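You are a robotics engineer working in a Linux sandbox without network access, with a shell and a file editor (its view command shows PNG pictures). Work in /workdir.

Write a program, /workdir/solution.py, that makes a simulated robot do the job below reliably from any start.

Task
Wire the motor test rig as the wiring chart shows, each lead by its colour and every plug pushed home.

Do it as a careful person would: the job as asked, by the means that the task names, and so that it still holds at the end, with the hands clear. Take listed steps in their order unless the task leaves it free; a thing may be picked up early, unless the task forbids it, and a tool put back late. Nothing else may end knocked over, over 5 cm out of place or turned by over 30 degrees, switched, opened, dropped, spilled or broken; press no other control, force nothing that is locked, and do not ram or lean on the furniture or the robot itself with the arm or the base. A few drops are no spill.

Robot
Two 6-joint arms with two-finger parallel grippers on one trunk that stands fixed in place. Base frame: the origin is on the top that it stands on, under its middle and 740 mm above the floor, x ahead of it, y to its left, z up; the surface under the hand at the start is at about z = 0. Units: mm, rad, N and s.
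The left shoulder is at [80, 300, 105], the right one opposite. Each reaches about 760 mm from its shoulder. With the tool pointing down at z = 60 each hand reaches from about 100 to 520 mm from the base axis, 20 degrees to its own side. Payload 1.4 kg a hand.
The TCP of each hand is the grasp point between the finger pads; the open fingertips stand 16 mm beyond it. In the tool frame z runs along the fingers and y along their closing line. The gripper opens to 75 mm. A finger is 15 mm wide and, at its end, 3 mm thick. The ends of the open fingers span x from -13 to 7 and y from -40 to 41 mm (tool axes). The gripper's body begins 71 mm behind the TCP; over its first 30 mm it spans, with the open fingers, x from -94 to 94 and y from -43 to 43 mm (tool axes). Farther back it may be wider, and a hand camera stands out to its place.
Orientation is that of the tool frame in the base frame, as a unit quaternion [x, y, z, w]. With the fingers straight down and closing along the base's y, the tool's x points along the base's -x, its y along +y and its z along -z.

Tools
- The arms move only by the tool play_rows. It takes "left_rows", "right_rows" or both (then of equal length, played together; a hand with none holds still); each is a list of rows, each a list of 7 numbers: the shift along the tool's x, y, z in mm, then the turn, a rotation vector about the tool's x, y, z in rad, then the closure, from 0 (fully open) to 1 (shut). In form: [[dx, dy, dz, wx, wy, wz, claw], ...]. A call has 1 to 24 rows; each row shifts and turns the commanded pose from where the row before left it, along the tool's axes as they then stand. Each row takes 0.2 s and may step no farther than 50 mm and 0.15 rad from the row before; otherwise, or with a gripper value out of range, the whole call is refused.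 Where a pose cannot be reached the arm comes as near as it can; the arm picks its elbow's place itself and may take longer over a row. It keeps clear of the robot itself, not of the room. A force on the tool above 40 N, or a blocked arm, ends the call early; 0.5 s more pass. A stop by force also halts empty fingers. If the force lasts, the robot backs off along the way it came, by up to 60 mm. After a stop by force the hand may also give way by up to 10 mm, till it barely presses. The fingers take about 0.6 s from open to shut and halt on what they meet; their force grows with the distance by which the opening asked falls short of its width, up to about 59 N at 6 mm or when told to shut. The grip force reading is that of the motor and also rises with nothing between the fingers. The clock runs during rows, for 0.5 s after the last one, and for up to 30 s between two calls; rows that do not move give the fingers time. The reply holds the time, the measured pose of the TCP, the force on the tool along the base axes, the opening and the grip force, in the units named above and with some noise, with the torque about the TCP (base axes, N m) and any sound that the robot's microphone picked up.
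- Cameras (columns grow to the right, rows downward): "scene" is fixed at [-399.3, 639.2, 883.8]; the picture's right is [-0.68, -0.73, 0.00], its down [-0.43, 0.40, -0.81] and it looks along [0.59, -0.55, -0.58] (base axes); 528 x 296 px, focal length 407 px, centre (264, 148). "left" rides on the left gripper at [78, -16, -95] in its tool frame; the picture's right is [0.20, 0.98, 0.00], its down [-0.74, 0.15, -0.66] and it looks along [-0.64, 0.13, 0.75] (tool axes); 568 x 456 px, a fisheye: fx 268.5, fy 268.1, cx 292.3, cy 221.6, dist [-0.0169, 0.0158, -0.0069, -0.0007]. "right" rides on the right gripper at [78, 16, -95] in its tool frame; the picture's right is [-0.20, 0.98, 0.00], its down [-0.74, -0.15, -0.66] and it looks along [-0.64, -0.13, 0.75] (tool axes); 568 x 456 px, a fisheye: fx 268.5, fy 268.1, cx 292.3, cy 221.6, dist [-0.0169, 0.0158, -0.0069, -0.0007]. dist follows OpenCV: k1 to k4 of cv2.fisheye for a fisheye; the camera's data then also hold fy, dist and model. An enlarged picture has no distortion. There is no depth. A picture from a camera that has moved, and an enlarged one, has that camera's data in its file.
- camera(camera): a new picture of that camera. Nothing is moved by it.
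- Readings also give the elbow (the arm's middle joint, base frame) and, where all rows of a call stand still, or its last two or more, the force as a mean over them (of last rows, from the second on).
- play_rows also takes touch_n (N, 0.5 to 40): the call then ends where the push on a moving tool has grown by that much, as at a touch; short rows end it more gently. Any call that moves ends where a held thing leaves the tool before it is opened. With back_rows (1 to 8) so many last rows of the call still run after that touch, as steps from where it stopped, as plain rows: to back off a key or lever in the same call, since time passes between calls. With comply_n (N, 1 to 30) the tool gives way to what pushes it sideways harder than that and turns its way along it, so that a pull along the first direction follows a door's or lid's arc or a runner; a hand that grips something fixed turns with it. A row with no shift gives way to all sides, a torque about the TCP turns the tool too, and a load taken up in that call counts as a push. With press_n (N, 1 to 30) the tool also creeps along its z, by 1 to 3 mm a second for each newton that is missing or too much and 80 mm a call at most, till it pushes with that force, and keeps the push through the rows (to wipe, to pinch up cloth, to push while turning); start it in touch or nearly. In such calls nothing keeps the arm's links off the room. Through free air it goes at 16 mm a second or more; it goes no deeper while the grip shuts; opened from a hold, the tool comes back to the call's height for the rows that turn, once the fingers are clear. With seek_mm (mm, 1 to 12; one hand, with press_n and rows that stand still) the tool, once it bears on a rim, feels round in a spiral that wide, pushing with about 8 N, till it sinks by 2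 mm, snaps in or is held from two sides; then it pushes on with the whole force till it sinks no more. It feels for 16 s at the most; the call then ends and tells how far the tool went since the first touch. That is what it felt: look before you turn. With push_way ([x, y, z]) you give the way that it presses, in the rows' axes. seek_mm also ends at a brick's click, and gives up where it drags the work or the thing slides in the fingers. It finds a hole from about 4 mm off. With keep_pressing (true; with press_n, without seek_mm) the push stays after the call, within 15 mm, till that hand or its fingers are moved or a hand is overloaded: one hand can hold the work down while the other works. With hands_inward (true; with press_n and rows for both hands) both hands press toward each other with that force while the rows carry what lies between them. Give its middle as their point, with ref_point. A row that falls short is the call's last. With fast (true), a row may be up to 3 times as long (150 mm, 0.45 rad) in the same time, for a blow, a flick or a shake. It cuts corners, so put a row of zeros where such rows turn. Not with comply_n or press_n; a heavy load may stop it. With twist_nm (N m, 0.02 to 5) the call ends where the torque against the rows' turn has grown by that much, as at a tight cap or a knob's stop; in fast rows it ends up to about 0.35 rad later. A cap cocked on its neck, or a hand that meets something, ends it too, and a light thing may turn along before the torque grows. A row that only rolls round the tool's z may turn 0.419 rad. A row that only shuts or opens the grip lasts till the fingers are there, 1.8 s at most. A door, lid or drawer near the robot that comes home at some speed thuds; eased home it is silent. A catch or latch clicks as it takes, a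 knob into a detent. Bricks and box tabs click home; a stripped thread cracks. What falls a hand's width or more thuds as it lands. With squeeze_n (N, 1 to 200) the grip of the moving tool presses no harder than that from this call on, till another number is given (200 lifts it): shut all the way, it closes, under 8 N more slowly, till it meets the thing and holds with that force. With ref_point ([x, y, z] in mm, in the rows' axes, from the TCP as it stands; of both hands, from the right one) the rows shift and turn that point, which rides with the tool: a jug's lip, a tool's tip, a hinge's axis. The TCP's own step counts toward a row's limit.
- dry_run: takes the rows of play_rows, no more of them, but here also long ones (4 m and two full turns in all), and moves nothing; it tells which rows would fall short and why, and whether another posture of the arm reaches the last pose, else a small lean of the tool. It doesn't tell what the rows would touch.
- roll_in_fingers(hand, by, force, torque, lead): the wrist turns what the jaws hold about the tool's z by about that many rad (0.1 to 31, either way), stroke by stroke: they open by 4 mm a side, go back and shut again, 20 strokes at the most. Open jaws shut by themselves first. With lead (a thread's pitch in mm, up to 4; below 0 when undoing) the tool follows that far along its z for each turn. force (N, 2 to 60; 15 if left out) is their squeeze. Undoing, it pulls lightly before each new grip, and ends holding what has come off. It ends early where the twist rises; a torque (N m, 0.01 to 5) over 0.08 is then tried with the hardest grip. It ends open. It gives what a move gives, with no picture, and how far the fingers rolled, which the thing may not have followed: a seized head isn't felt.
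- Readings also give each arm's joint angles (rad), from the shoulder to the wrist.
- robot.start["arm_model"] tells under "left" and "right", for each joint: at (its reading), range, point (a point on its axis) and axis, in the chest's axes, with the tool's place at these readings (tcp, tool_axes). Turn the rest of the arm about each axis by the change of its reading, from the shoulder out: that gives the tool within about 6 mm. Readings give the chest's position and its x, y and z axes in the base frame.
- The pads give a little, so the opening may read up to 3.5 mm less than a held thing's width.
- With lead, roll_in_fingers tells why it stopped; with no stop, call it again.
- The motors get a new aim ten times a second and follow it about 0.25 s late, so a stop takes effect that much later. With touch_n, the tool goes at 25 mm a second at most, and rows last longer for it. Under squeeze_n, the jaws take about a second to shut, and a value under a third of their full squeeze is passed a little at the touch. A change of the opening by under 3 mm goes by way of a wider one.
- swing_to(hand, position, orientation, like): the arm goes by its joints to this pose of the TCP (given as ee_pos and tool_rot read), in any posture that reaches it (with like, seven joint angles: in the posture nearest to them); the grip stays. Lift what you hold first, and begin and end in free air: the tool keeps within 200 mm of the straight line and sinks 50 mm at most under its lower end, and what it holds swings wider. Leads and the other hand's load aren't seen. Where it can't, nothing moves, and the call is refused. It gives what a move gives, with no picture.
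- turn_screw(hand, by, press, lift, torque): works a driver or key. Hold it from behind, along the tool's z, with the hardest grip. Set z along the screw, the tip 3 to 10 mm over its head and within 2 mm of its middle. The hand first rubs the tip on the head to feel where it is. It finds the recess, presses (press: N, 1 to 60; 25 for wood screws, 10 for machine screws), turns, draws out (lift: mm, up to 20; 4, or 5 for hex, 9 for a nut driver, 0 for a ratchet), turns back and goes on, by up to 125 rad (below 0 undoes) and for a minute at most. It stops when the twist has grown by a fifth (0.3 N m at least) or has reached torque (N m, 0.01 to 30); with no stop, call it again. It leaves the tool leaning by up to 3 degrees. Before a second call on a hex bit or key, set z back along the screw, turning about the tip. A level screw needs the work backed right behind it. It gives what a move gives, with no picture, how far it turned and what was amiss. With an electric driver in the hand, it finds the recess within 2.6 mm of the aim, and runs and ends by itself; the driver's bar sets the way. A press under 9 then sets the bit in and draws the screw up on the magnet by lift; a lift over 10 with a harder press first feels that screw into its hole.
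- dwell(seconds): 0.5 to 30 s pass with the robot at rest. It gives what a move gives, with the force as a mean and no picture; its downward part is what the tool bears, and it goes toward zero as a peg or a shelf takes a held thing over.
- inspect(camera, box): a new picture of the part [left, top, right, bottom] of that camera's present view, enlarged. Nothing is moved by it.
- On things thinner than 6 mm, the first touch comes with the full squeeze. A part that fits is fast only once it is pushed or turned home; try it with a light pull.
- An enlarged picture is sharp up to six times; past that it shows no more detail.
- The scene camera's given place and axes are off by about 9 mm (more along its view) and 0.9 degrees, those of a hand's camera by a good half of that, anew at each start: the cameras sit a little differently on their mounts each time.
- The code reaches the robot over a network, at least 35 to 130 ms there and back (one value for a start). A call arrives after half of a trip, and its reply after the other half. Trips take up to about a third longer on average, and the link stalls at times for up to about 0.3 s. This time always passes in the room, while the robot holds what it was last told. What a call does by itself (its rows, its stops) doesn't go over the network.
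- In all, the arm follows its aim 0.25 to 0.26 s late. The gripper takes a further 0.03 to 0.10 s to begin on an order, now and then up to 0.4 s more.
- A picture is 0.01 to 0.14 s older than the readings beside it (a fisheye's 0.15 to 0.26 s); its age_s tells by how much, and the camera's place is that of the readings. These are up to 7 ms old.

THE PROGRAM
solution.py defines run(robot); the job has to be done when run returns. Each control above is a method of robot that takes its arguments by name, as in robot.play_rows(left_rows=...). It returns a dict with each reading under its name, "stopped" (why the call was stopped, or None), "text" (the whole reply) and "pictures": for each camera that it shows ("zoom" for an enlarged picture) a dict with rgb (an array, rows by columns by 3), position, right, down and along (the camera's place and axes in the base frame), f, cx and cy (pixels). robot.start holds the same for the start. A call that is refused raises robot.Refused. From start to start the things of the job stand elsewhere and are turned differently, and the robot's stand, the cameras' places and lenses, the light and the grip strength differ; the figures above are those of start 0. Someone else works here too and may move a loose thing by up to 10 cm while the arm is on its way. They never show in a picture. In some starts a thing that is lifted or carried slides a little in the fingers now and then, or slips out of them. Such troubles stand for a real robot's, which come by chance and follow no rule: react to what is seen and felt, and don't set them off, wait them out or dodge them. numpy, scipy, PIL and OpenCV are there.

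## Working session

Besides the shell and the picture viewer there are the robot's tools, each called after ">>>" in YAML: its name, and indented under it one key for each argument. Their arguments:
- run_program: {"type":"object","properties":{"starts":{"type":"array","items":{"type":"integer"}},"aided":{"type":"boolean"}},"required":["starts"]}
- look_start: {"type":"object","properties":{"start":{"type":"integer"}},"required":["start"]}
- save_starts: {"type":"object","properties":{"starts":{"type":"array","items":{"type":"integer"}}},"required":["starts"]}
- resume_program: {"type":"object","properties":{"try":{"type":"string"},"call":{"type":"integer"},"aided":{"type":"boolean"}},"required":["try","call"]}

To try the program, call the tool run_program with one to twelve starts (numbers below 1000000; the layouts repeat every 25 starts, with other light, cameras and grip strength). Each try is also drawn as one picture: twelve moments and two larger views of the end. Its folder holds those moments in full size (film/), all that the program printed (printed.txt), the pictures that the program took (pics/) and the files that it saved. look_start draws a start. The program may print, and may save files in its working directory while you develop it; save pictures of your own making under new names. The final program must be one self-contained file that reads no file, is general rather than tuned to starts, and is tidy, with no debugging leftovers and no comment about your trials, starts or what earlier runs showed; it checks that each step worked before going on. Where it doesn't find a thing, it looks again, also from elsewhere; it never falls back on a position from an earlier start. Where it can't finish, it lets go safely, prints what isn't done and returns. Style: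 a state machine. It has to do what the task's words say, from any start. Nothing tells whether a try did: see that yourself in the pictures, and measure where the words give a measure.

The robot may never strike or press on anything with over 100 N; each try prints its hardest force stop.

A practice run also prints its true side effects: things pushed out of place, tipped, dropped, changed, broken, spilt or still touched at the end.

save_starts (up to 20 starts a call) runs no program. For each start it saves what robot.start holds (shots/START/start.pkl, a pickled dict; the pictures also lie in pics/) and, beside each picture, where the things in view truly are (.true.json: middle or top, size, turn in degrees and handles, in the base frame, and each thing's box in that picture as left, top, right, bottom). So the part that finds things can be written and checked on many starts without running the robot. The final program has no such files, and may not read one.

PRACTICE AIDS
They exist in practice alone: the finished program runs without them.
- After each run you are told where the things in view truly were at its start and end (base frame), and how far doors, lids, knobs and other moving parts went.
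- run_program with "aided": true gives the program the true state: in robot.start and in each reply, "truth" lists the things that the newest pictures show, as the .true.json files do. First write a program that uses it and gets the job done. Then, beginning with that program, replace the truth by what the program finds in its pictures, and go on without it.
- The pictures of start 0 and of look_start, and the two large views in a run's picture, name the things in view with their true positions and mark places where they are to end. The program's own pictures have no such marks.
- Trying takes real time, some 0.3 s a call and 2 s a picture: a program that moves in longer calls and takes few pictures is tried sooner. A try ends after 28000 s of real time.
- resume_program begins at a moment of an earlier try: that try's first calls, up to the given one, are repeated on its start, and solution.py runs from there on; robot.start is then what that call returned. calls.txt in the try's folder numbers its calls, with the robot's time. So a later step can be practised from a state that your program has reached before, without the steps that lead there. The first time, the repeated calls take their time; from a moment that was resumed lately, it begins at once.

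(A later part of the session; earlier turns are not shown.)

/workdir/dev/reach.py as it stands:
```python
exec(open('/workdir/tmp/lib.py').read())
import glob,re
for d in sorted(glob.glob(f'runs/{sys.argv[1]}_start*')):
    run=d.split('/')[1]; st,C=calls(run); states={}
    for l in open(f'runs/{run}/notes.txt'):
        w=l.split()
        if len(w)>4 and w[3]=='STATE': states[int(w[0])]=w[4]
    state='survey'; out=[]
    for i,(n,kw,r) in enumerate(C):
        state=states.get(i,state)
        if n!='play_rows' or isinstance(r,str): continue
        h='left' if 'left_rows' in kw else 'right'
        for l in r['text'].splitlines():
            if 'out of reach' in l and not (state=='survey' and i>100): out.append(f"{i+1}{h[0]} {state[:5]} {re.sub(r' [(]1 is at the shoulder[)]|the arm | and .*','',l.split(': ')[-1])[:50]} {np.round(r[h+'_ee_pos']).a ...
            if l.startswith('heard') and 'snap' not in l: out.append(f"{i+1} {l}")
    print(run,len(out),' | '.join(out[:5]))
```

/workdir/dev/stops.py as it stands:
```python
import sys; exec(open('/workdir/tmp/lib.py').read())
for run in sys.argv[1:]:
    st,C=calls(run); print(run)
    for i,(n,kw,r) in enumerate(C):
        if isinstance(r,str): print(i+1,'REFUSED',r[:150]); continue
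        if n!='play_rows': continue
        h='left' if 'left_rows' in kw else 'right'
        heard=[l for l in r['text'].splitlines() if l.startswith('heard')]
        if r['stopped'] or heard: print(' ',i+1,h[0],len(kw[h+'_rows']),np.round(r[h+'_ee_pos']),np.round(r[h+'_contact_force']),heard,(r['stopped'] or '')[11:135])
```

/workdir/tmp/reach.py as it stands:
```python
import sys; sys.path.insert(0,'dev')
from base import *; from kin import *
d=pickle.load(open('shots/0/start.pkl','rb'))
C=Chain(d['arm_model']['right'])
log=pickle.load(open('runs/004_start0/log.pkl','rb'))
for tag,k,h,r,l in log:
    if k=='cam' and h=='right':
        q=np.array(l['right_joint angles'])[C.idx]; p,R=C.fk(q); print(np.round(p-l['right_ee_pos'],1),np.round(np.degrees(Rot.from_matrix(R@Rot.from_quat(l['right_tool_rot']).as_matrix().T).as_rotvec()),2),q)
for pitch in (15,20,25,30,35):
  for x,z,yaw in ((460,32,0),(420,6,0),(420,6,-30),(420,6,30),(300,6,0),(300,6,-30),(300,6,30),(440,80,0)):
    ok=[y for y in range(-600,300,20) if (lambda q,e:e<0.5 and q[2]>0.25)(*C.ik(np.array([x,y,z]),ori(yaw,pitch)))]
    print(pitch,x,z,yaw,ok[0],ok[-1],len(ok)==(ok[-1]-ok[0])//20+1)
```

>>> run_program:
  starts: [24,50,51,52,53,54,55,56,57,58,59,60]
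  aided: true

```text
start 24: the program ran to its end; ended at 937 s after 694 calls; force stops 0; side effects: none; picture: runs/019_start24/film.png
truly, at the start (base frame, mm): red lead middle [226.0, 26.0, 3.0]; red plug middle [349.0, 37.0, 6.0], turned -99.0 degrees; red plug middle [340.0, -22.0, 6.0], turned -99.0 degrees; black lead middle [286.0, 167.0, 3.0]; black plug middle [406.0, 201.0, 6.0], turned -88.0 degrees; black plug middle [408.0, 141.0, 6.0], turned -88.0 degrees; orange lead middle [263.0, -84.0, 3.0]; orange plug middle [355.0, -87.0, 6.0], turned -111.0 degrees; orange plug middle [333.0, -143.0, 6.0], turned -111.0 degrees; yellow lead middle [289.0, -457.0, 3.0]; yellow plug middle [403.0, -464.0, 6.0], turned -109.0 degrees; yellow plug middle [384.0, -521.0, 6.0], turned -109.0 degrees; blue lead middle [293.0, -205.0, 3.0]; blue plug middle [399.0, -153.0, 6.0], turned -80.0 degrees; blue plug middle [409.0, -212.0, 6.0], turned -80.0 degrees; green lead middle [187.0, -237.0, 3.0]
truly, at the end (base frame, mm): red lead middle [339.0, 5.0, 25.0]; red plug middle [434.0, 145.0, 46.0], turned -90.0 degrees; red plug middle [434.0, -121.0, 46.0], turned -90.0 degrees; black lead middle [337.0, -22.0, 25.0]; black plug middle [434.0, 105.0, 46.0], turned -90.0 degrees; black plug middle [434.0, -161.0, 46.0], turned -91.0 degrees; orange lead middle [347.0, -26.0, 30.0]; orange plug middle [430.0, 17.0, 46.0], turned -90.0 degrees; orange plug middle [430.0, -73.0, 46.0], turned -90.0 degrees; yellow lead middle [337.0, -327.0, 23.0]; yellow plug middle [434.0, -227.0, 46.0], turned -90.0 degrees; yellow plug middle [434.0, -425.0, 46.0], turned -90.0 degrees; blue lead middle [338.0, -383.0, 24.0]; blue plug middle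 [434.0, -267.0, 46.0], turned -90.0 degrees; blue plug middle [434.0, -505.0, 46.0], turned -90.0 degrees; green lead middle [336.0, -387.0, 27.0]

start 50: the program ran to its end; ended at 953 s after 717 calls; force stops 0; side effects: none; picture: runs/019_start50/film.png
truly, at the start (base frame, mm): red lead middle [291.0, 144.0, 4.0]; red plug middle [415.0, 137.0, 6.0], turned -107.0 degrees; red plug middle [396.0, 80.0, 6.0], turned -109.0 degrees; black lead middle [224.0, 207.0, 3.0]; black plug middle [335.0, 275.0, 6.0], turned -69.0 degrees; black plug middle [341.0, 216.0, 6.0], turned -70.0 degrees; orange lead middle [252.0, -19.0, 4.0]; orange plug middle [327.0, 34.0, 6.0], turned -74.0 degrees; orange plug middle [343.0, -24.0, 6.0], turned -76.0 degrees; yellow lead middle [247.0, -370.0, 4.0]; yellow plug middle [355.0, -356.0, 6.0], turned -96.0 degrees; yellow plug middle [357.0, -408.0, 6.0], turned -98.0 degrees; blue lead middle [244.0, -95.0, 5.0]; blue plug middle [359.0, -104.0, 6.0], turned -107.0 degrees; blue plug middle [348.0, -161.0, 6.0], turned -109.0 degrees; green lead middle [260.0, -315.0, 3.0]
truly, at the end (base frame, mm): red lead middle [339.0, 114.0, 22.0]; red plug middle [434.0, 245.0, 46.0], turned -90.0 degrees; red plug middle [434.0, -21.0, 46.0], turned -90.0 degrees; black lead middle [338.0, 67.0, 25.0]; black plug middle [434.0, 205.0, 46.0], turned -90.0 degrees; black plug middle [434.0, -61.0, 46.0], turned -90.0 degrees; orange lead middle [348.0, 80.0, 29.0]; orange plug middle [430.0, 117.0, 46.0], turned -90.0 degrees; orange plug middle [430.0, 27.0, 46.0], turned -90.0 degrees; yellow lead middle [339.0, -232.0, 24.0]; yellow plug middle [434.0, -127.0, 46.0], turned -90.0 degrees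; yellow plug middle [434.0, -325.0, 46.0], turned -90.0 degrees; blue lead middle [338.0, -287.0, 24.0]; blue plug middle [434.0, -167.0, 46.0], turned -90.0 degrees; blue plug middle [434.0, -405.0, 46.0], turned -90.0 degrees; green lead middle [340.0, -287.0, 21.0]

start 51: the program ran to its end; ended at 1384 s after 959 calls; force stops 0; side effects: none; picture: runs/019_start51/film.png
truly, at the start (base frame, mm): red lead middle [262.0, 30.0, 4.0]; red plug middle [377.0, 59.0, 6.0], turned 108.0 degrees; red plug middle [375.0, 3.0, 6.0], turned 72.0 degrees; black lead middle [225.0, 147.0, 3.0]; black plug middle [348.0, 162.0, 6.0], turned -97.0 degrees; black plug middle [341.0, 102.0, 6.0], turned -97.0 degrees; orange lead middle [331.0, -61.0, 3.0]; orange plug middle [415.0, -90.0, 6.0], turned -131.0 degrees; orange plug middle [382.0, -141.0, 6.0], turned -128.0 degrees; yellow lead middle [310.0, -431.0, 4.0]; yellow plug middle [421.0, -405.0, 6.0], turned -92.0 degrees; yellow plug middle [421.0, -465.0, 6.0], turned -91.0 degrees; blue lead middle [242.0, -289.0, 3.0]; blue plug middle [339.0, -217.0, 6.0], turned -66.0 degrees; blue plug middle [358.0, -273.0, 6.0], turned -69.0 degrees; green lead middle [245.0, -373.0, 3.0]
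truly, at the end (base frame, mm): red lead middle [363.0, 11.0, 32.0]; red plug middle [434.0, 145.0, 46.0], turned 91.0 degrees; red plug middle [434.0, -121.0, 46.0], turned 90.0 degrees; black lead middle [338.0, -29.0, 22.0]; black plug middle [434.0, 105.0, 46.0], turned -89.0 degrees; black plug middle [434.0, -161.0, 46.0], turned -90.0 degrees; orange lead middle [347.0, -22.0, 31.0]; orange plug middle [430.0, 18.0, 46.0], turned -90.0 degrees; orange plug middle [430.0, -73.0, 46.0], turned -90.0 degrees; yellow lead middle [346.0, -335.0, 19.0]; yellow plug middle [434.0, -227.0, 46.0], turned -90.0 degrees; yellow plug middle [434.0, -425.0, 46.0], turned -90.0 degrees; blue lead middle [350.0, -371.0, 21.0]; blue plug middle [434.0, -267.0, 46.0], turned -90.0 degrees; blue plug middle [434.0, -505.0, 46.0], turned -91.0 degrees; green lead middle [341.0, -383.0, 30.0]

start 52: the program ran to its end; ended at 994 s after 768 calls; force stops 0; side effects: none; picture: runs/019_start52/film.png
truly, at the start (base frame, mm): red lead middle [277.0, -16.0, 3.0]; red plug middle [400.0, 2.0, 6.0], turned -96.0 degrees; red plug middle [394.0, -58.0, 6.0], turned -96.0 degrees; black lead middle [223.0, 160.0, 3.0]; black plug middle [347.0, 175.0, 6.0], turned -97.0 degrees; black plug middle [340.0, 116.0, 6.0], turned -97.0 degrees; orange lead middle [253.0, -146.0, 4.0]; orange plug middle [336.0, -99.0, 6.0], turned -76.0 degrees; orange plug middle [339.0, -153.0, 7.0], turned -73.0 degrees; yellow lead middle [285.0, -506.0, 3.0]; yellow plug middle [384.0, -449.0, 6.0], turned -75.0 degrees; yellow plug middle [399.0, -507.0, 6.0], turned -75.0 degrees; blue lead middle [300.0, -217.0, 4.0]; blue plug middle [417.0, -217.0, 6.0],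 turned -102.0 degrees; blue plug middle [406.0, -275.0, 6.0], turned -105.0 degrees; green lead middle [255.0, -333.0, 3.0]
truly, at the end (base frame, mm): red lead middle [341.0, 7.0, 23.0]; red plug middle [434.0, 145.0, 46.0], turned -90.0 degrees; red plug middle [434.0, -121.0, 46.0], turned -90.0 degrees; black lead middle [337.0, -23.0, 24.0]; black plug middle [434.0, 105.0, 46.0], turned -90.0 degrees; black plug middle [434.0, -161.0, 46.0], turned -90.0 degrees; orange lead middle [347.0, -26.0, 28.0]; orange plug middle [430.0, 18.0, 46.0], turned -90.0 degrees; orange plug middle [430.0, -73.0, 46.0], turned -90.0 degrees; yellow lead middle [404.0, -387.0, 46.0]; yellow plug middle [434.0, -229.0, 46.0], turned -85.0 degrees; yellow plug middle [434.0, -426.0, 46.0], turned -88.0 degrees; blue lead middle [336.0, -379.0, 25.0]; blue plug middle [433.0, -267.0, 46.0], turned -90.0 degrees; green lead middle [338.0, -388.0, 23.0]; green plug middle [434.0, -307.0, 46.0], turned -90.0 degrees

start 53: the program ran to its end; ended at 1195 s after 877 calls; force stops 1, the hardest at 45 N; side effects: none; picture: runs/019_start53/film.png
truly, at the start (base frame, mm): red lead middle [230.0, 101.0, 3.0]; red plug middle [348.0, 137.0, 6.0], turned -87.0 degrees; red plug middle [352.0, 77.0, 6.0], turned -87.0 degrees; black lead middle [299.0, 179.0, 3.0]; black plug middle [416.0, 197.0, 6.0], turned -86.0 degrees; black plug middle [420.0, 137.0, 6.0], turned -86.0 degrees; orange lead middle [249.0, -8.0, 3.0]; orange plug middle [340.0, 6.0, 6.0], turned -100.0 degrees; orange plug middle [329.0, -53.0, 6.0], turned -100.0 degrees; yellow lead middle [197.0, -332.0, 3.0]; yellow plug middle [311.0, -321.0, 6.0], turned -100.0 degrees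; yellow plug middle [301.0, -380.0, 6.0], turned -100.0 degrees; blue lead middle [331.0, -77.0, 6.0]; blue plug middle [416.0, 7.0, 6.0], turned -95.0 degrees; blue plug middle [411.0, -53.0, 6.0], turned -95.0 degrees; green lead middle [272.0, -162.0, 3.0]
truly, at the end (base frame, mm): red lead middle [337.0, 112.0, 24.0]; red plug middle [434.0, 245.0, 46.0], turned -90.0 degrees; red plug middle [434.0, -21.0, 46.0], turned -90.0 degrees; black lead middle [345.0, 80.0, 26.0]; black plug middle [434.0, 205.0, 46.0], turned -89.0 degrees; black plug middle [434.0, -61.0, 46.0], turned -90.0 degrees; orange lead middle [348.0, 70.0, 25.0]; orange plug middle [430.0, 117.0, 45.0], turned -90.0 degrees; orange plug middle [430.0, 27.0, 46.0], turned -90.0 degrees; yellow lead middle [337.0, -227.0, 23.0]; yellow plug middle [434.0, -127.0, 46.0], turned -90.0 degrees; yellow plug middle [434.0, -325.0, 46.0], turned -90.0 degrees; blue lead middle [376.0, -280.0, 31.0]; blue plug middle [434.0, -167.0, 46.0], turned -91.0 degrees; blue plug middle [434.0, -405.0, 46.0], turned -91.0 degrees; green lead middle [343.0, -295.0, 22.0]

start 54: the program ran to its end; ended at 1085 s after 830 calls; force stops 0; side effects: none; picture: runs/019_start54/film.png
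truly, at the start (base frame, mm): red lead middle [195.0, 58.0, 3.0]; red plug middle [318.0, 80.0, 6.0], turned -94.0 degrees; red plug middle [314.0, 20.0, 6.0], turned -94.0 degrees; black lead middle [288.0, 238.0, 3.0]; black plug middle [413.0, 223.0, 6.0], turned -114.0 degrees; black plug middle [389.0, 168.0, 6.0], turned -114.0 degrees; orange lead middle [298.0, -56.0, 3.0]; orange plug middle [386.0, -33.0, 6.0], turned -95.0 degrees; orange plug middle [381.0, -93.0, 6.0], turned -95.0 degrees; yellow lead middle [248.0, -407.0, 3.0]; yellow plug middle [360.0, -384.0, 6.0], turned -94.0 degrees; yellow plug middle [357.0, -444.0, 6.0], turned -94.0 degrees; blue lead middle [288.0, -132.0, 3.0]; blue plug middle [408.0, -141.0, 6.0], turned -109.0 degrees; blue plug middle [388.0, -198.0, 6.0], turned -109.0 degrees; green lead middle [231.0, -221.0, 3.0]
truly, at the end (base frame, mm): red lead middle [338.0, 61.0, 23.0]; red plug middle [434.0, 195.0, 46.0], turned -89.0 degrees; red plug middle [434.0, -71.0, 46.0], turned -90.0 degrees; black lead middle [338.0, 18.0, 26.0]; black plug middle [434.0, 155.0, 46.0], turned -90.0 degrees; black plug middle [434.0, -111.0, 46.0], turned -91.0 degrees; orange lead middle [347.0, 30.0, 31.0]; orange plug middle [430.0, 68.0, 46.0], turned -90.0 degrees; orange plug middle [430.0, -23.0, 46.0], turned -90.0 degrees; yellow lead middle [341.0, -288.0, 23.0]; yellow plug middle [434.0, -177.0, 46.0], turned -90.0 degrees; yellow plug middle [434.0, -375.0, 46.0], turned -90.0 degrees; blue lead middle [344.0, -341.0, 27.0]; blue plug middle [434.0, -217.0, 46.0], turned -90.0 degrees; blue plug middle [434.0, -455.0, 46.0], turned -90.0 degrees; green lead middle [343.0, -324.0, 23.0]

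start 55: the program ran to its end; ended at 1009 s after 732 calls; force stops 0; side effects: none; picture: runs/019_start55/film.png
truly, at the start (base frame, mm): red lead middle [221.0, 125.0, 3.0]; red plug middle [345.0, 111.0, 6.0], turned -110.0 degrees; red plug middle [324.0, 55.0, 6.0], turned -110.0 degrees; black lead middle [208.0, 270.0, 3.0]; black plug middle [323.0, 224.0, 6.0], turned -126.0 degrees; black plug middle [288.0, 175.0, 6.0], turned -126.0 degrees; orange lead middle [288.0, 19.0, 3.0]; orange plug middle [378.0, 3.0, 6.0], turned -119.0 degrees; orange plug middle [349.0, -49.0, 6.0], turned -119.0 degrees; yellow lead middle [243.0, -387.0, 3.0]; yellow plug middle [351.0, -350.0, 6.0], turned -86.0 degrees; yellow plug middle [355.0, -410.0, 6.0], turned -86.0 degrees; blue lead middle [270.0, -135.0, 3.0]; blue plug middle [381.0, -91.0, 6.0], turned -83.0 degrees; blue plug middle [388.0, -151.0, 6.0], turned -83.0 degrees; green lead middle [271.0, -293.0, 3.0]
truly, at the end (base frame, mm): red lead middle [338.0, 108.0, 21.0]; red plug middle [434.0, 245.0, 46.0], turned -90.0 degrees; red plug middle [434.0, -21.0, 46.0], turned -90.0 degrees; black lead middle [347.0, 73.0, 32.0]; black plug middle [434.0, -61.0, 46.0], turned -90.0 degrees; black plug middle [434.0, 205.0, 46.0], turned -90.0 degrees; orange lead middle [347.0, 71.0, 31.0]; orange plug middle [430.0, 117.0, 46.0], turned -90.0 degrees; orange plug middle [430.0, 27.0, 46.0], turned -90.0 degrees; yellow lead middle [339.0, -230.0, 26.0]; yellow plug middle [434.0, -127.0, 46.0], turned -90.0 degrees; yellow plug middle [434.0, -325.0, 46.0], turned -90.0 degrees; blue lead middle [343.0, -267.0, 26.0]; blue plug middle [434.0, -167.0, 46.0], turned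 -90.0 degrees; blue plug middle [434.0, -405.0, 46.0], turned -91.0 degrees; green lead middle [341.0, -268.0, 24.0]

start 56: the program ran to its end; ended at 1423 s after 1058 calls; force stops 0; side effects: none; picture: runs/019_start56/film.png
truly, at the start (base frame, mm): red lead middle [280.0, 114.0, 3.0]; red plug middle [404.0, 116.0, 6.0], turned -103.0 degrees; red plug middle [391.0, 58.0, 6.0], turned -103.0 degrees; black lead middle [230.0, 235.0, 3.0]; black plug middle [355.0, 240.0, 6.0], turned -102.0 degrees; black plug middle [342.0, 181.0, 6.0], turned -102.0 degrees; orange lead middle [300.0, -71.0, 3.0]; orange plug middle [357.0, 1.0, 6.0], turned -58.0 degrees; orange plug middle [389.0, -50.0, 6.0], turned -58.0 degrees; yellow lead middle [297.0, -315.0, 3.0]; yellow plug middle [411.0, -306.0, 6.0], turned -101.0 degrees; yellow plug middle [400.0, -365.0, 6.0], turned -101.0 degrees; blue lead middle [301.0, -156.0, 3.0]; blue plug middle [404.0, -96.0, 6.0], turned -74.0 degrees; blue plug middle [420.0, -153.0, 6.0], turned -74.0 degrees; green lead middle [286.0, -239.0, 3.0]
truly, at the end (base frame, mm): red lead middle [338.0, 106.0, 22.0]; red plug middle [434.0, 245.0, 46.0], turned -89.0 degrees; red plug middle [434.0, -21.0, 46.0], turned -90.0 degrees; black lead middle [339.0, 79.0, 24.0]; black plug middle [434.0, 205.0, 46.0], turned -90.0 degrees; black plug middle [434.0, -61.0, 46.0], turned -90.0 degrees; orange lead middle [349.0, 72.0, 25.0]; orange plug middle [430.0, 117.0, 46.0], turned -90.0 degrees; orange plug middle [430.0, 27.0, 46.0], turned -90.0 degrees; yellow lead middle [335.0, -234.0, 37.0]; yellow plug middle [434.0, -127.0, 46.0], turned -89.0 degrees; yellow plug middle [434.0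, -325.0, 46.0], turned -90.0 degrees; blue lead middle [346.0, -278.0, 32.0]; blue plug middle [434.0, -405.0, 46.0], turned -90.0 degrees; blue plug middle [434.0, -167.0, 46.0], turned -90.0 degrees; green lead middle [343.0, -266.0, 31.0]
Not done: the red plug in supply + was not seen to be home.
Not done: the red plug in controller + was not seen to be home.
Not done: the black plug in supply - was not seen to be home.
Not done: the black plug in controller - was not seen to be home.
Not done: the orange plug in tester OUT was not seen to be home.
Not done: the orange plug in controller IN was not seen to be home.
Not done: the yellow plug in controller A was not seen to be home.
Not done: the yellow plug in motor 1 was not seen to be home.
Not done: the blue plug in controller B was not seen to be home.
Not done: the blue plug in motor 3 was not seen to be home.
Not done: the green plug in controller C was not seen to be home.
Not done: the green plug in motor 2 was not seen to be home.

start 57: the program ran to its end; ended at 815 s after 617 calls; force stops 0; side effects: none; picture: runs/019_start57/film.png
truly, at the start (base frame, mm): red lead middle [241.0, -57.0, 3.0]; red plug middle [326.0, 34.0, 6.0], turned -57.0 degrees; red plug middle [358.0, -17.0, 6.0], turned -57.0 degrees; black lead middle [279.0, 71.0, 3.0]; black plug middle [383.0, 139.0, 6.0], turned -71.0 degrees; black plug middle [403.0, 82.0, 6.0], turned -71.0 degrees; orange lead middle [253.0, -128.0, 6.0]; orange plug middle [335.0, -96.0, 6.0], turned -90.0 degrees; orange plug middle [343.0, -155.0, 6.0], turned -89.0 degrees; yellow lead middle [248.0, -395.0, 5.0]; yellow plug middle [355.0, -423.0, 6.0], turned -122.0 degrees; yellow plug middle [331.0, -477.0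, 6.0], turned -119.0 degrees; blue lead middle [297.0, -153.0, 3.0]; blue plug middle [417.0, -167.0, 6.0], turned -111.0 degrees; blue plug middle [392.0, -222.0, 6.0], turned -105.0 degrees; green lead middle [309.0, -335.0, 4.0]
truly, at the end (base frame, mm): red lead middle [339.0, 6.0, 24.0]; red plug middle [434.0, 145.0, 46.0], turned -89.0 degrees; red plug middle [434.0, -121.0, 46.0], turned -90.0 degrees; black lead middle [344.0, -27.0, 30.0]; black plug middle [434.0, -161.0, 46.0], turned -90.0 degrees; black plug middle [434.0, 105.0, 46.0], turned -90.0 degrees; orange lead middle [346.0, -26.0, 34.0]; orange plug middle [430.0, 18.0, 46.0], turned -90.0 degrees; orange plug middle [430.0, -73.0, 46.0], turned -90.0 degrees; yellow lead middle [341.0, -334.0, 25.0]; yellow plug middle [434.0, -227.0, 46.0], turned -89.0 degrees; yellow plug middle [434.0, -425.0, 46.0], turned -90.0 degrees; blue lead middle [339.0, -377.0, 25.0]; blue plug middle [434.0, -267.0, 46.0], turned -90.0 degrees; blue plug middle [434.0, -505.0, 46.0], turned -91.0 degrees; green lead middle [338.0, -386.0, 23.0]

start 58: the program ran to its end; ended at 870 s after 648 calls; force stops 0; side effects: none; picture: runs/019_start58/film.png
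truly, at the start (base frame, mm): red lead middle [224.0, 123.0, 3.0]; red plug middle [347.0, 102.0, 6.0], turned -115.0 degrees; red plug middle [321.0, 47.0, 6.0], turned -115.0 degrees; black lead middle [253.0, 200.0, 3.0]; black plug middle [377.0, 203.0, 6.0], turned -101.0 degrees; black plug middle [365.0, 144.0, 6.0], turned -101.0 degrees; orange lead middle [294.0, -60.0, 3.0]; orange plug middle [381.0, -30.0, 6.0], turned -90.0 degrees; orange plug middle [380.0, -90.0, 6.0], turned -90.0 degrees; yellow lead middle [289.0, -435.0, 3.0]; yellow plug middle [382.0, -368.0, 6.0], turned -70.0 degrees; yellow plug middle [403.0, -425.0, 6.0], turned -70.0 degrees; blue lead middle [292.0, -186.0, 3.0]; blue plug middle [400.0, -133.0, 6.0], turned -79.0 degrees; blue plug middle [409.0, -193.0, 6.0], turned -78.0 degrees; green lead middle [205.0, -235.0, 4.0]
truly, at the end (base frame, mm): red lead middle [342.0, 48.0, 25.0]; red plug middle [434.0, 195.0, 46.0], turned -89.0 degrees; red plug middle [434.0, -71.0, 46.0], turned -90.0 degrees; black lead middle [338.0, 22.0, 22.0]; black plug middle [434.0, 155.0, 46.0], turned -90.0 degrees; black plug middle [434.0, -111.0, 46.0], turned -91.0 degrees; orange lead middle [352.0, 35.0, 24.0]; orange plug middle [430.0, 68.0, 46.0], turned -90.0 degrees; orange plug middle [430.0, -23.0, 46.0], turned -90.0 degrees; yellow lead middle [337.0, -276.0, 24.0]; yellow plug middle [434.0, -177.0, 46.0], turned -90.0 degrees; yellow plug middle [434.0, -375.0, 46.0], turned -90.0 degrees; blue lead middle [338.0, -340.0, 25.0]; blue plug middle [434.0, -217.0, 46.0], turned -90.0 degrees; blue plug middle [434.0, -455.0, 46.0], turned -90.0 degrees; green lead middle [337.0, -335.0, 25.0]

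start 59: the program ran to its end; ended at 1016 s after 740 calls; force stops 0; side effects: none; picture: runs/019_start59/film.png
truly, at the start (base frame, mm): red lead middle [263.0, 195.0, 3.0]; red plug middle [373.0, 253.0, 6.0], turned -76.0 degrees; red plug middle [388.0, 194.0, 6.0], turned -76.0 degrees; black lead middle [255.0, 329.0, 3.0]; black plug middle [376.0, 359.0, 6.0], turned -90.0 degrees; black plug middle [376.0, 299.0, 6.0], turned -90.0 degrees; orange lead middle [282.0, 63.0, 3.0]; orange plug middle [364.0, 104.0, 6.0], turned -83.0 degrees; orange plug middle [371.0, 44.0, 6.0], turned -83.0 degrees; yellow lead middle [269.0, -232.0, 3.0]; yellow plug middle [380.0, -203.0, 6.0], turned -90.0 degrees; yellow plug middle [380.0, -263.0, 6.0], turned -90.0 degrees; blue lead middle [280.0, -41.0, 3.0]; blue plug middle [395.0, -9.0, 6.0], turned -89.0 degrees; blue plug middle [396.0, -69.0, 6.0], turned -89.0 degrees; green lead middle [241.0, -152.0, 3.0]
truly, at the end (base frame, mm): red lead middle [341.0, 207.0, 23.0]; red plug middle [434.0, 345.0, 46.0], turned -90.0 degrees; red plug middle [434.0, 79.0, 46.0], turned -90.0 degrees; black lead middle [338.0, 179.0, 23.0]; black plug middle [434.0, 305.0, 46.0], turned -90.0 degrees; black plug middle [434.0, 39.0, 46.0], turned -91.0 degrees; orange lead middle [347.0, 173.0, 30.0]; orange plug middle [430.0, 217.0, 46.0], turned -90.0 degrees; orange plug middle [430.0, 127.0, 46.0], turned -90.0 degrees; yellow lead middle [342.0, -135.0, 25.0]; yellow plug middle [434.0, -27.0, 46.0], turned -90.0 degrees; yellow plug middle [434.0, -225.0, 46.0], turned -89.0 degrees; blue lead middle [338.0, -181.0, 26.0]; blue plug middle [434.0, -67.0, 46.0], turned -90.0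 degrees; blue plug middle [434.0, -305.0, 46.0], turned -91.0 degrees; green lead middle [341.0, -186.0, 20.0]

start 60: the program ran to its end; ended at 841 s after 647 calls; force stops 0; side effects: none; picture: runs/019_start60/film.png
truly, at the start (base frame, mm): red lead middle [283.0, 3.0, 3.0]; red plug middle [399.0, 49.0, 6.0], turned -82.0 degrees; red plug middle [407.0, -10.0, 6.0], turned -82.0 degrees; black lead middle [200.0, 124.0, 3.0]; black plug middle [325.0, 125.0, 6.0], turned -104.0 degrees; black plug middle [310.0, 66.0, 6.0], turned -104.0 degrees; orange lead middle [284.0, -101.0, 3.0]; orange plug middle [373.0, -79.0, 6.0], turned -95.0 degrees; orange plug middle [368.0, -138.0, 6.0], turned -95.0 degrees; yellow lead middle [300.0, -507.0, 3.0]; yellow plug middle [407.0, -468.0, 6.0], turned -85.0 degrees; yellow plug middle [412.0, -528.0, 6.0], turned -85.0 degrees; blue lead middle [225.0, -214.0, 3.0]; blue plug middle [341.0, -186.0, 6.0], turned -91.0 degrees; blue plug middle [340.0, -246.0, 6.0], turned -91.0 degrees; green lead middle [268.0, -293.0, 3.0]
truly, at the end (base frame, mm): red lead middle [397.0, -26.0, 53.0]; red plug middle [434.0, 145.0, 46.0], turned -89.0 degrees; red plug middle [434.0, -121.0, 46.0], turned -91.0 degrees; black lead middle [337.0, -27.0, 23.0]; black plug middle [434.0, 105.0, 46.0], turned -89.0 degrees; black plug middle [434.0, -161.0, 46.0], turned -90.0 degrees; orange lead middle [350.0, -26.0, 23.0]; orange plug middle [430.0, 17.0, 46.0], turned -90.0 degrees; orange plug middle [430.0, -73.0, 46.0], turned -90.0 degrees; yellow lead middle [337.0, -325.0, 24.0]; yellow plug middle [434.0, -227.0, 46.0], turned -90.0 degrees; yellow plug middle [434.0, -425.0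, 46.0], turned -90.0 degrees; blue lead middle [337.0, -387.0, 26.0]; blue plug middle [434.0, -267.0, 46.0], turned -90.0 degrees; blue plug middle [434.0, -505.0, 46.0], turned -90.0 degrees; green lead middle [339.0, -382.0, 23.0]
```

```bash
cd /workdir; cp -r src old/src_v24; cat > dev/summ.sh <<'E'
#!/bin/bash
for r in $(ls -d runs/$1_start* | sort -t t -k3 -n); do echo "${r##*start}: $(cat $r/printed.txt | wc -l) EXC=$(grep -c EXC $r/notes.txt) steps=$(grep -c STATE $r/notes.txt) $(grep -o 'STATE [a-z_]*' $r/notes.txt | sort | uniq -c | awk '$3~/^(approach|set_down|unplug|push_again|search|put_back|let_go|push|release)$/{printf "%s=%s ",$3,$1}')"; done
E
chmod +x dev/summ.sh; dev/summ.sh 019; sed -i "19s/.*/        if not cur and w[3]=='seated' and ('-' in w[6][1:3]+w[7][:1] and float(re.findall(r'-?[\\\\d.]+',' '.join(w[6:]))[0])<-0.8): print('       ',' '.join(w[4:]))/; 29s/num=num\[-4:\]/num=num[-6:]/" dev/att.py; python3 dev/att.py 019_start56 019_start51 019_start53 019_start52 | cut -c1-150; python3 dev/reach.py 019 | cut -c1-220; python3 dev/stops.py 019_start53 | cut -c1-250
```

```text
24: 0 EXC=0 steps=177 approach=16 let_go=4 push=12 release=12 set_down=4 
50: 0 EXC=0 steps=176 approach=15 let_go=3 push=13 release=13 set_down=3 unplug=1 
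51: 0 EXC=0 steps=253 approach=22 let_go=10 push=15 release=15 search=1 set_down=10 unplug=3 
52: 0 EXC=0 steps=171 approach=15 let_go=3 push=12 push_again=3 release=12 set_down=3 
53: 0 EXC=0 steps=223 approach=21 let_go=9 push=14 push_again=1 release=13 set_down=8 unplug=1 
54: 0 EXC=0 steps=206 approach=18 let_go=6 push=14 release=14 set_down=6 unplug=2 
55: 0 EXC=0 steps=177 approach=14 let_go=2 push=14 put_back=1 release=12 search=1 set_down=2 
56: 12 EXC=0 steps=260 approach=19 let_go=7 push=22 put_back=1 release=16 search=4 set_down=7 unplug=4 
57: 0 EXC=0 steps=148 approach=12 push=14 release=12 search=1 
58: 0 EXC=0 steps=157 approach=14 let_go=2 push=12 release=12 set_down=2 
59: 0 EXC=0 steps=192 approach=17 let_go=5 push=13 release=13 set_down=5 unplug=1 
60: 0 EXC=0 steps=153 approach=13 let_go=1 push=13 put_back=1 release=12 
== 019_start56
  53 r ora N    (-77,-237,6) h32 s0 0.9 w2*@-19  W11.2 set_down ->(-80,-150) let_go  
  81 l red s+   (-30,-131,6) h-13 s0 0.9 w0@-20  W9.6 push release gap-0.5 0.8 
 120 l red c+   (-43,-189,6) h-11 s0 0.9 w1@-20 out34 W9.6 push release gap-0.2 0.8 
 163 l ora cIN  (-66,-282,6) h-20 s0 0.9 w0@-19  W11.2 push push push push push push set_down put_back let_go  
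 300 r ora cIN  (-62,-276,6) h-15 s1 0.9 w0@-19  W10.8 push release gap-2.5 0.7 
 343 l ora tOUT (-100,-99,6) h51 s0 0.9 w1@-19  W10.8 push release gap0.6 0.9 
 382 l bla s-   (-78,-7,6) h-12 s0 0.8 w0@-20 out21 W9.6 push release gap-0.3 0.8 
 421 l bla c-   (-89,-67,5) h4 s0 0.9 w3@-17  W9.6 push release gap-0.7 0.8 
 466 r blu cB   (-31,-337,6) h16 s0 0.9 w0@-20  W10.0 push release gap-0.5 0.7 
 503 r yel cA   (-23,-553,6) h-11 s0 0.9 w0@-20  W9.6 push release gap-0.2 0.7 
 542 r yel m1   (-41,-610,6) h-48 s0 0.9 w1@-20  W9.6 push release gap0.1 0.7 
 581 r gre m2   (-42,-514,6) h0 s-1 0.9 w0@-20  W10.0 push release gap-0.1 0.7 
 618 r gre cC   (-11,-446,6) h2 s0 0.9 w2@-20  W10.0 push release gap0.1 0.7 
     650 search
 698 r blu cB   (-79,-516,7) h-28 s-5 0.9 w0@-19  W9.6 push release gap0.2 0.7 
     730 search
 779 r blu m3   (-79,-668,6) h-33 s-1 0.9 w0@-20  W9.6 push release gap-0.2 0.8 
 840 r gre cC   (-64,-515,7) h-21 s-19 0.8 w0@-18  W10.0 nofit push release gap0.1 0.7 
     877 search
        controller B [-2.5 -1.5] 0.29 140 yaw 0 0.0
        controller B [-3.25 -0.5 ] 0.22 163 yaw 0 0.0
 934 r gre cC   (-57,-511,6) h-35 s-19 0.9 w0@-18  W10.4 nofit push release gap-0.1 0.7 
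     967 search
        controller B [-2.35 -1.5 ] 0.28 129 yaw 0 0.0
        controller B [-3.4 -0.5] 0.23 173 yaw 0 0.0
1000 r blu cB   (-37,-418,6) h35 s0 0.9 w29cable*@-90 out107 W2.4 set_down ->(-80,-510) let_go  
1025 r blu cB   (-18,-499,6) h14 s0 0.9 w1@-20  W9.6 push release gap-0.5 0.7 
== 019_start51
  47 r bla c-   (-92,-44,6) h-8 s-1 0.9 w0@-20  W10.0 push release gap-0.5 0.8 
  98 l bla s-   (-98,2,6) h64 s-1 0.8 w3@-20  W10.0 push release gap-0.7 0.8 
 141 r red c+   (-59,-146,6) h-18 s-1 0.9 w0@-20  W10.0 push release gap-0.3 0.7 
 185 r red s+   (-64,-81,6) h65 s0 0.9 w2@-20  W10.0 push release gap-0.2 0.7 
 227 r blu m3   (-78,-414,7) h21 s-1 0.9 w0@-20 out11 W10.0 push release gap-0.3 0.8 
 265 r blu cB   (-103,-365,6) h70 s-1 0.9 w0@-20  W10.0 push release gap-0.1 0.7 
 305 r yel cA   (-13,-551,6) h-2 s0 0.9 w1@-20  W10.0 push release gap-0.1 0.7 
 349 r yel m1   (-15,-613,6) h-29 s0 0.9 w5@-20  W10.0 push release gap-0.2 0.7 
 388 r gre cC   (-46,-412,7) h7 s-13 0.3 w15cable*@-81 out99 W2.0 set_down ->(-55,-490) let_go  
 412 r gre m2   (-74,-485,6) h-13 s-10 0.9 w0@-19  W10.0 push release gap-0.2 0.7 
 473 r blu cB   (-39,-495,6) h-17 s-18 0.9 w0@-18  W10.0 push release gap-0.1 0.8 
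 513 r gre cC   (-122,-365,6) h84 s-1 0.9 w1@-20  W10.0 push release gap0.2 0.7 
     545 search
 587 r ora N    (-53,-295,6) h-39 s0 0.9 w2*@-19  W11.2 set_down ->(-130,-300) let_go  
 611 r ora N    (-123,-317,6) h-44 s0 0.9 w0*@-19  W10.8 set_down ->(-155,-280) let_go  
 635 r ora N    (-148,-295,6) h-39 s0 0.8 w1*@-19  W11.2 set_down ->(-105,-320) let_go  
 659 r ora N    (-106,-325,6) h-19 s0 0.9 w1*@-19  W11.2 set_down ->(-130,-290) let_go  
 683 r ora N    (-127,-298,6) h-20 s0 0.8 w1*@-19  W11.2 set_down ->(-105,-320) let_go  
 707 r red c+   (-74,-246,6) h-47 s-1 0.9 w36cable*@-77 out56 W2.4 set_down ->(-55,-160) let_go  
 731 r red c+   (-59,-172,6) h-22 s-1 0.9 w0@-20  W10.0 push release gap-0.3 0.7 
 768 r ora cIN  (-104,-322,6) h-23 s0 0.9 w1@-19  W11.2 push release gap0.2 0.8 
 834 r ora tOUT (-72,-218,6) h-15 s1 0.9 w2@-19 out31 W11.2 push release gap0.4 0.8 
 877 l ora cIN  (-146,-284,6) h-63 s0 0.9 w0@-19  W10.8 push release gap0.6 0.9 
     918 inspect
== 019_start53
  53 r yel cA   (-124,-567,8) h-10 s-1 0.9 w0@-20  W9.9 push release gap-0.2 0.7 
  99 r yel m1   (-137,-627,8) h-77 s0 0.9 w0@-20  W9.9 push release gap-0.1 0.7 
 137 r blu N    (-23,-299,6) h-5 s0 0.9 w0*@-20  W9.9 set_down ->(-55,-510) let_go  
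 162 r gre m2   (-55,-433,6) h2 s-1 0.9 w0@-20  W9.9 push release gap-0.1 0.7 
 229 l red c+   (-82,-167,6) h3 s-1 0.9 w0@-20  W9.9 push release gap-0.7 0.8 
 267 l red s+   (-84,-105,6) h15 s0 0.9 w4@-20  W9.9 push release gap-0.1 0.8 
 305 l ora N    (-94,-242,8) h-11 s-2 0.9 w1*@-18 out24 W10.9 set_down ->(-80,-140) let_go  
 329 l ora N    (-80,-138,6) h3 s0 0.9 w1*@-19  W10.9 set_down ->(-55,-180) let_go  
 353 l bla N    (-14,-107,6) h1 s0 0.8 w0*@-20  W9.9 set_down ->(-80,-140) let_go  
 377 l bla N    (-79,-142,6) h-4 s-1 0.8 w0*@-20  W10.2 set_down ->(-55,-120) let_go  
 401 l ora N    (-54,-180,6) h-6 s0 0.9 w1*@-19  W11.2 set_down ->(-80,-150) let_go  
 425 l ora cIN  (-104,-298,6) h-39 s0 0.9 w1@-19  W10.9 push release gap0.2 0.9 
 464 l ora tOUT (-67,-132,6) h25 s-1 0.9 w2@-19  W10.9 push release gap0.4 0.8 
 508 l bla N    (-56,-117,6) h2 s0 0.8 w0*@-20  W9.9 set_down ->(-130,-300) let_go  
 535 r blu m3   (-35,-522,6) h-31 s0 0.9 w0@-20  W10.2 push release gap-0.1 0.8 
 572 r blu cB   (-75,-394,6) h32 s-1 0.9 w0@-20  W9.9 push release gap-0.2 0.7 
 612 r yel cA   (-64,-323,6) h51 s-1 0.9 w0@-20  W9.9 push release gap-0.1 0.7 
 651 r bla c-   (-126,-321,8) h-49 s0 0.8 w2@-20  W9.9 push release gap0.2 0.7 
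 691 r gre cC   (-62,-440,6) h59 s-1 0.9 w2@-20 out39 W9.9 push push release gap0.1 0.7 STOP@724 ed pose is now the measured
 757 l bla s-   (-9,-38,6) h44 s-1 0.8 w9@-20  W0.0 let_go  
 777 l bla s-   (-19,-26,6) h53 s0 0.8 w3@-20 out7 W9.9 push release gap0.1 0.8 
     813 inspect
        tester OUT [-1.9 -0.5] 0.87 103 yaw 2 1.0
     835 inspect
        tester OUT [-0.85 -0.5 ] 0.85 101 yaw 0 1.0
== 019_start52
  47 r blu N    (-17,-365,6) h-13 s0 0.9 w0*@-20  W9.8 set_down ->(-80,-380) let_go  
  71 r ora N    (-113,-300,6) h2 s-1 0.9 w0*@-19  W11.0 set_down ->(-155,-330) let_go  
 103 r bla c-   (-93,-31,6) h-7 s-1 0.9 w0@-20  W9.8 push release gap-0.3 0.8 
 154 l bla s-   (-104,-1,6) h70 s-1 0.9 w3@-20  W9.8 push release gap-0.7 0.8 
 199 r red c+   (-40,-204,6) h-6 s0 0.9 w1@-20  W9.8 push release gap-0.2 0.8 
 239 l red s+   (-33,-144,6) h-8 s0 0.9 w0@-20 out11 W9.8 push release gap-0.2 0.7 
 283 r ora tOUT (-119,-253,6) h-1 s0 0.8 w0@-19 out14 W10.9 push release gap0.4 0.8 
 323 r gre N    (-82,-532,6) h-12 s-1 0.9 w0*@-20  W9.9 set_down ->(-130,-570) let_go  
 347 r yel cA   (-50,-591,6) h15 s-1 0.9 w0@-20 out19 W9.8 push release gap-0.1 0.7 
 384 r yel m1   (-58,-635,6) h-46 s-1 0.9 w1@-20  W9.8 push release gap-0.1 0.7 
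 421 r gre m2   (-104,-557,6) h-23 s-1 0.9 w0@-20  W9.8 push release gap0.1 0.7 
 458 r blu m3   (-85,-410,6) h-41 s-1 0.9 w3@-20 out39 W9.8 push release gap0.1 0.6 
 513 r blu cB   (-67,-377,6) h58 s-1 0.9 w0@-20  W9.8 push release gap5.7 0.6 STOP@541 ed pose is now the measured
 553 r gre cC   (-70,-465,6) h39 s-1 0.9 w0@-20  W9.8 push release gap1.6 0.8 
 595 l ora cIN  (-157,-320,6) h-89 s-1 0.9 w3@-19 out28 W10.9 push release gap0.7 0.8 
     627 inspect
        controller B [-6.55 -1.5 ] 0.76 100 yaw 0 1.0
     668 inspect
        controller C [-1.15 0. ] 0.76 90 yaw 0 1.0
        controller A [-1.3 -1.5] 0.54 97 yaw 0 1.0
     700 inspect
        controller C [-1.45 0. ] 0.77 87 yaw 0 1.0
     726 inspect
019_start24 1 423l choos joint 4 at its end; short by 4.0 mm [223, -144, 154]
019_start50 1 558 heard: pop
019_start51 4 139l choos joint 4 at its end; short by 2.0 mm [206, -156, 160] | 462 heard: pop | 576 heard: pop | 822 heard: pop
019_start52 0 
019_start53 1 214 heard: pop
019_start54 3 200 heard: pop | 381l overv joint 4 at its end; short by 19.0 mm [318, -115, 156] | 595 heard: pop
019_start55 0 
019_start56 6 72r overv joint 4 at its end; short by 12.0 mm [315, 135, 154] | 73r overv joint 4 at its end; short by 23.0 mm [232, -372, 228] | 686 heard: pop | 766 heard: pop | 829 heard: pop
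019_start57 0 
019_start58 1 185l overv joint 4 at its end; short by 16.0 mm [315, -108, 155]
019_start59 1 461 heard: pop
019_start60 1 306l choos joint 4 at its end; short by 1.0 mm [215, -138, 159]
019_start53
  80 r 6 [ 420. -125.   61.] [-6. -1.  5.] ['heard: snap'] 
  124 r 6 [ 424. -325.   61.] [-16.   0.   1.] ['heard: snap'] 
  189 r 7 [ 426. -365.   62.] [-13.   1.  -6.] ['heard: snap'] 
  214 r 7 [ 406. -124.   59.] [5. 1. 8.] ['heard: pop'] 
  254 l 6 [430. -11.  56.] [-11.   2.  -0.] ['heard: snap'] 
  292 l 6 [427. 249.  52.] [-9.  1.  1.] ['heard: snap'] 
  451 l 5 [430.  36.  53.] [-17.   4.  -3.] ['heard: snap'] 
  495 l 6 [429. 124.  52.] [-9.  0.  0.] ['heard: snap'] 
  559 r 6 [ 425. -406.   61.] [-13.   3.  -4.] ['heard: snap'] 
  599 r 6 [ 424. -166.   61.] [-9.  0.  3.] ['heard: snap'] 
  638 r 6 [ 423. -125.   62.] [-13.  -2.  -2.] ['heard: snap'] 
  678 r 6 [424. -58.  63.] [-12.  -3.  -3.] ['heard: snap'] 
  724 r 6 [ 411. -206.   60.] [0. 2. 3.] [] row 6 (right hand): the arm was blocked; the commanded pose is now the measured one
  741 r 6 [ 419. -206.   62.] [-14.  -1.   1.] ['heard: snap'] 
  768 l 4 [412. 202.  23.] [-4.  2.  5.] [] row 4 (left hand): the force on the tool passed its limit at 45 N (the readings are from after the stop); the commanded pose
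  806 l 6 [426. 210.  51.] [-14.   1.  -0.] ['heard: snap'] 
```

```bash
cd /workdir && ls && wc -l src/*.py solution.py && ls runs | tail -15
```

```text
__pycache__
build.sh
dev
old
pics
runs
shots
solution.py
src
start0
tmp
   213 src/a_geom.py
   181 src/b_rig.py
   309 src/c_plug.py
   102 src/d_model.py
   221 src/e_arm.py
   282 src/f_plan.py
   557 src/g_job.py
  1900 solution.py
  3765 total
018_start21
018_start22
018_start23
019_start24
019_start50
019_start51
019_start52
019_start53
019_start54
019_start55
019_start56
019_start57
019_start58
019_start59
019_start60
```

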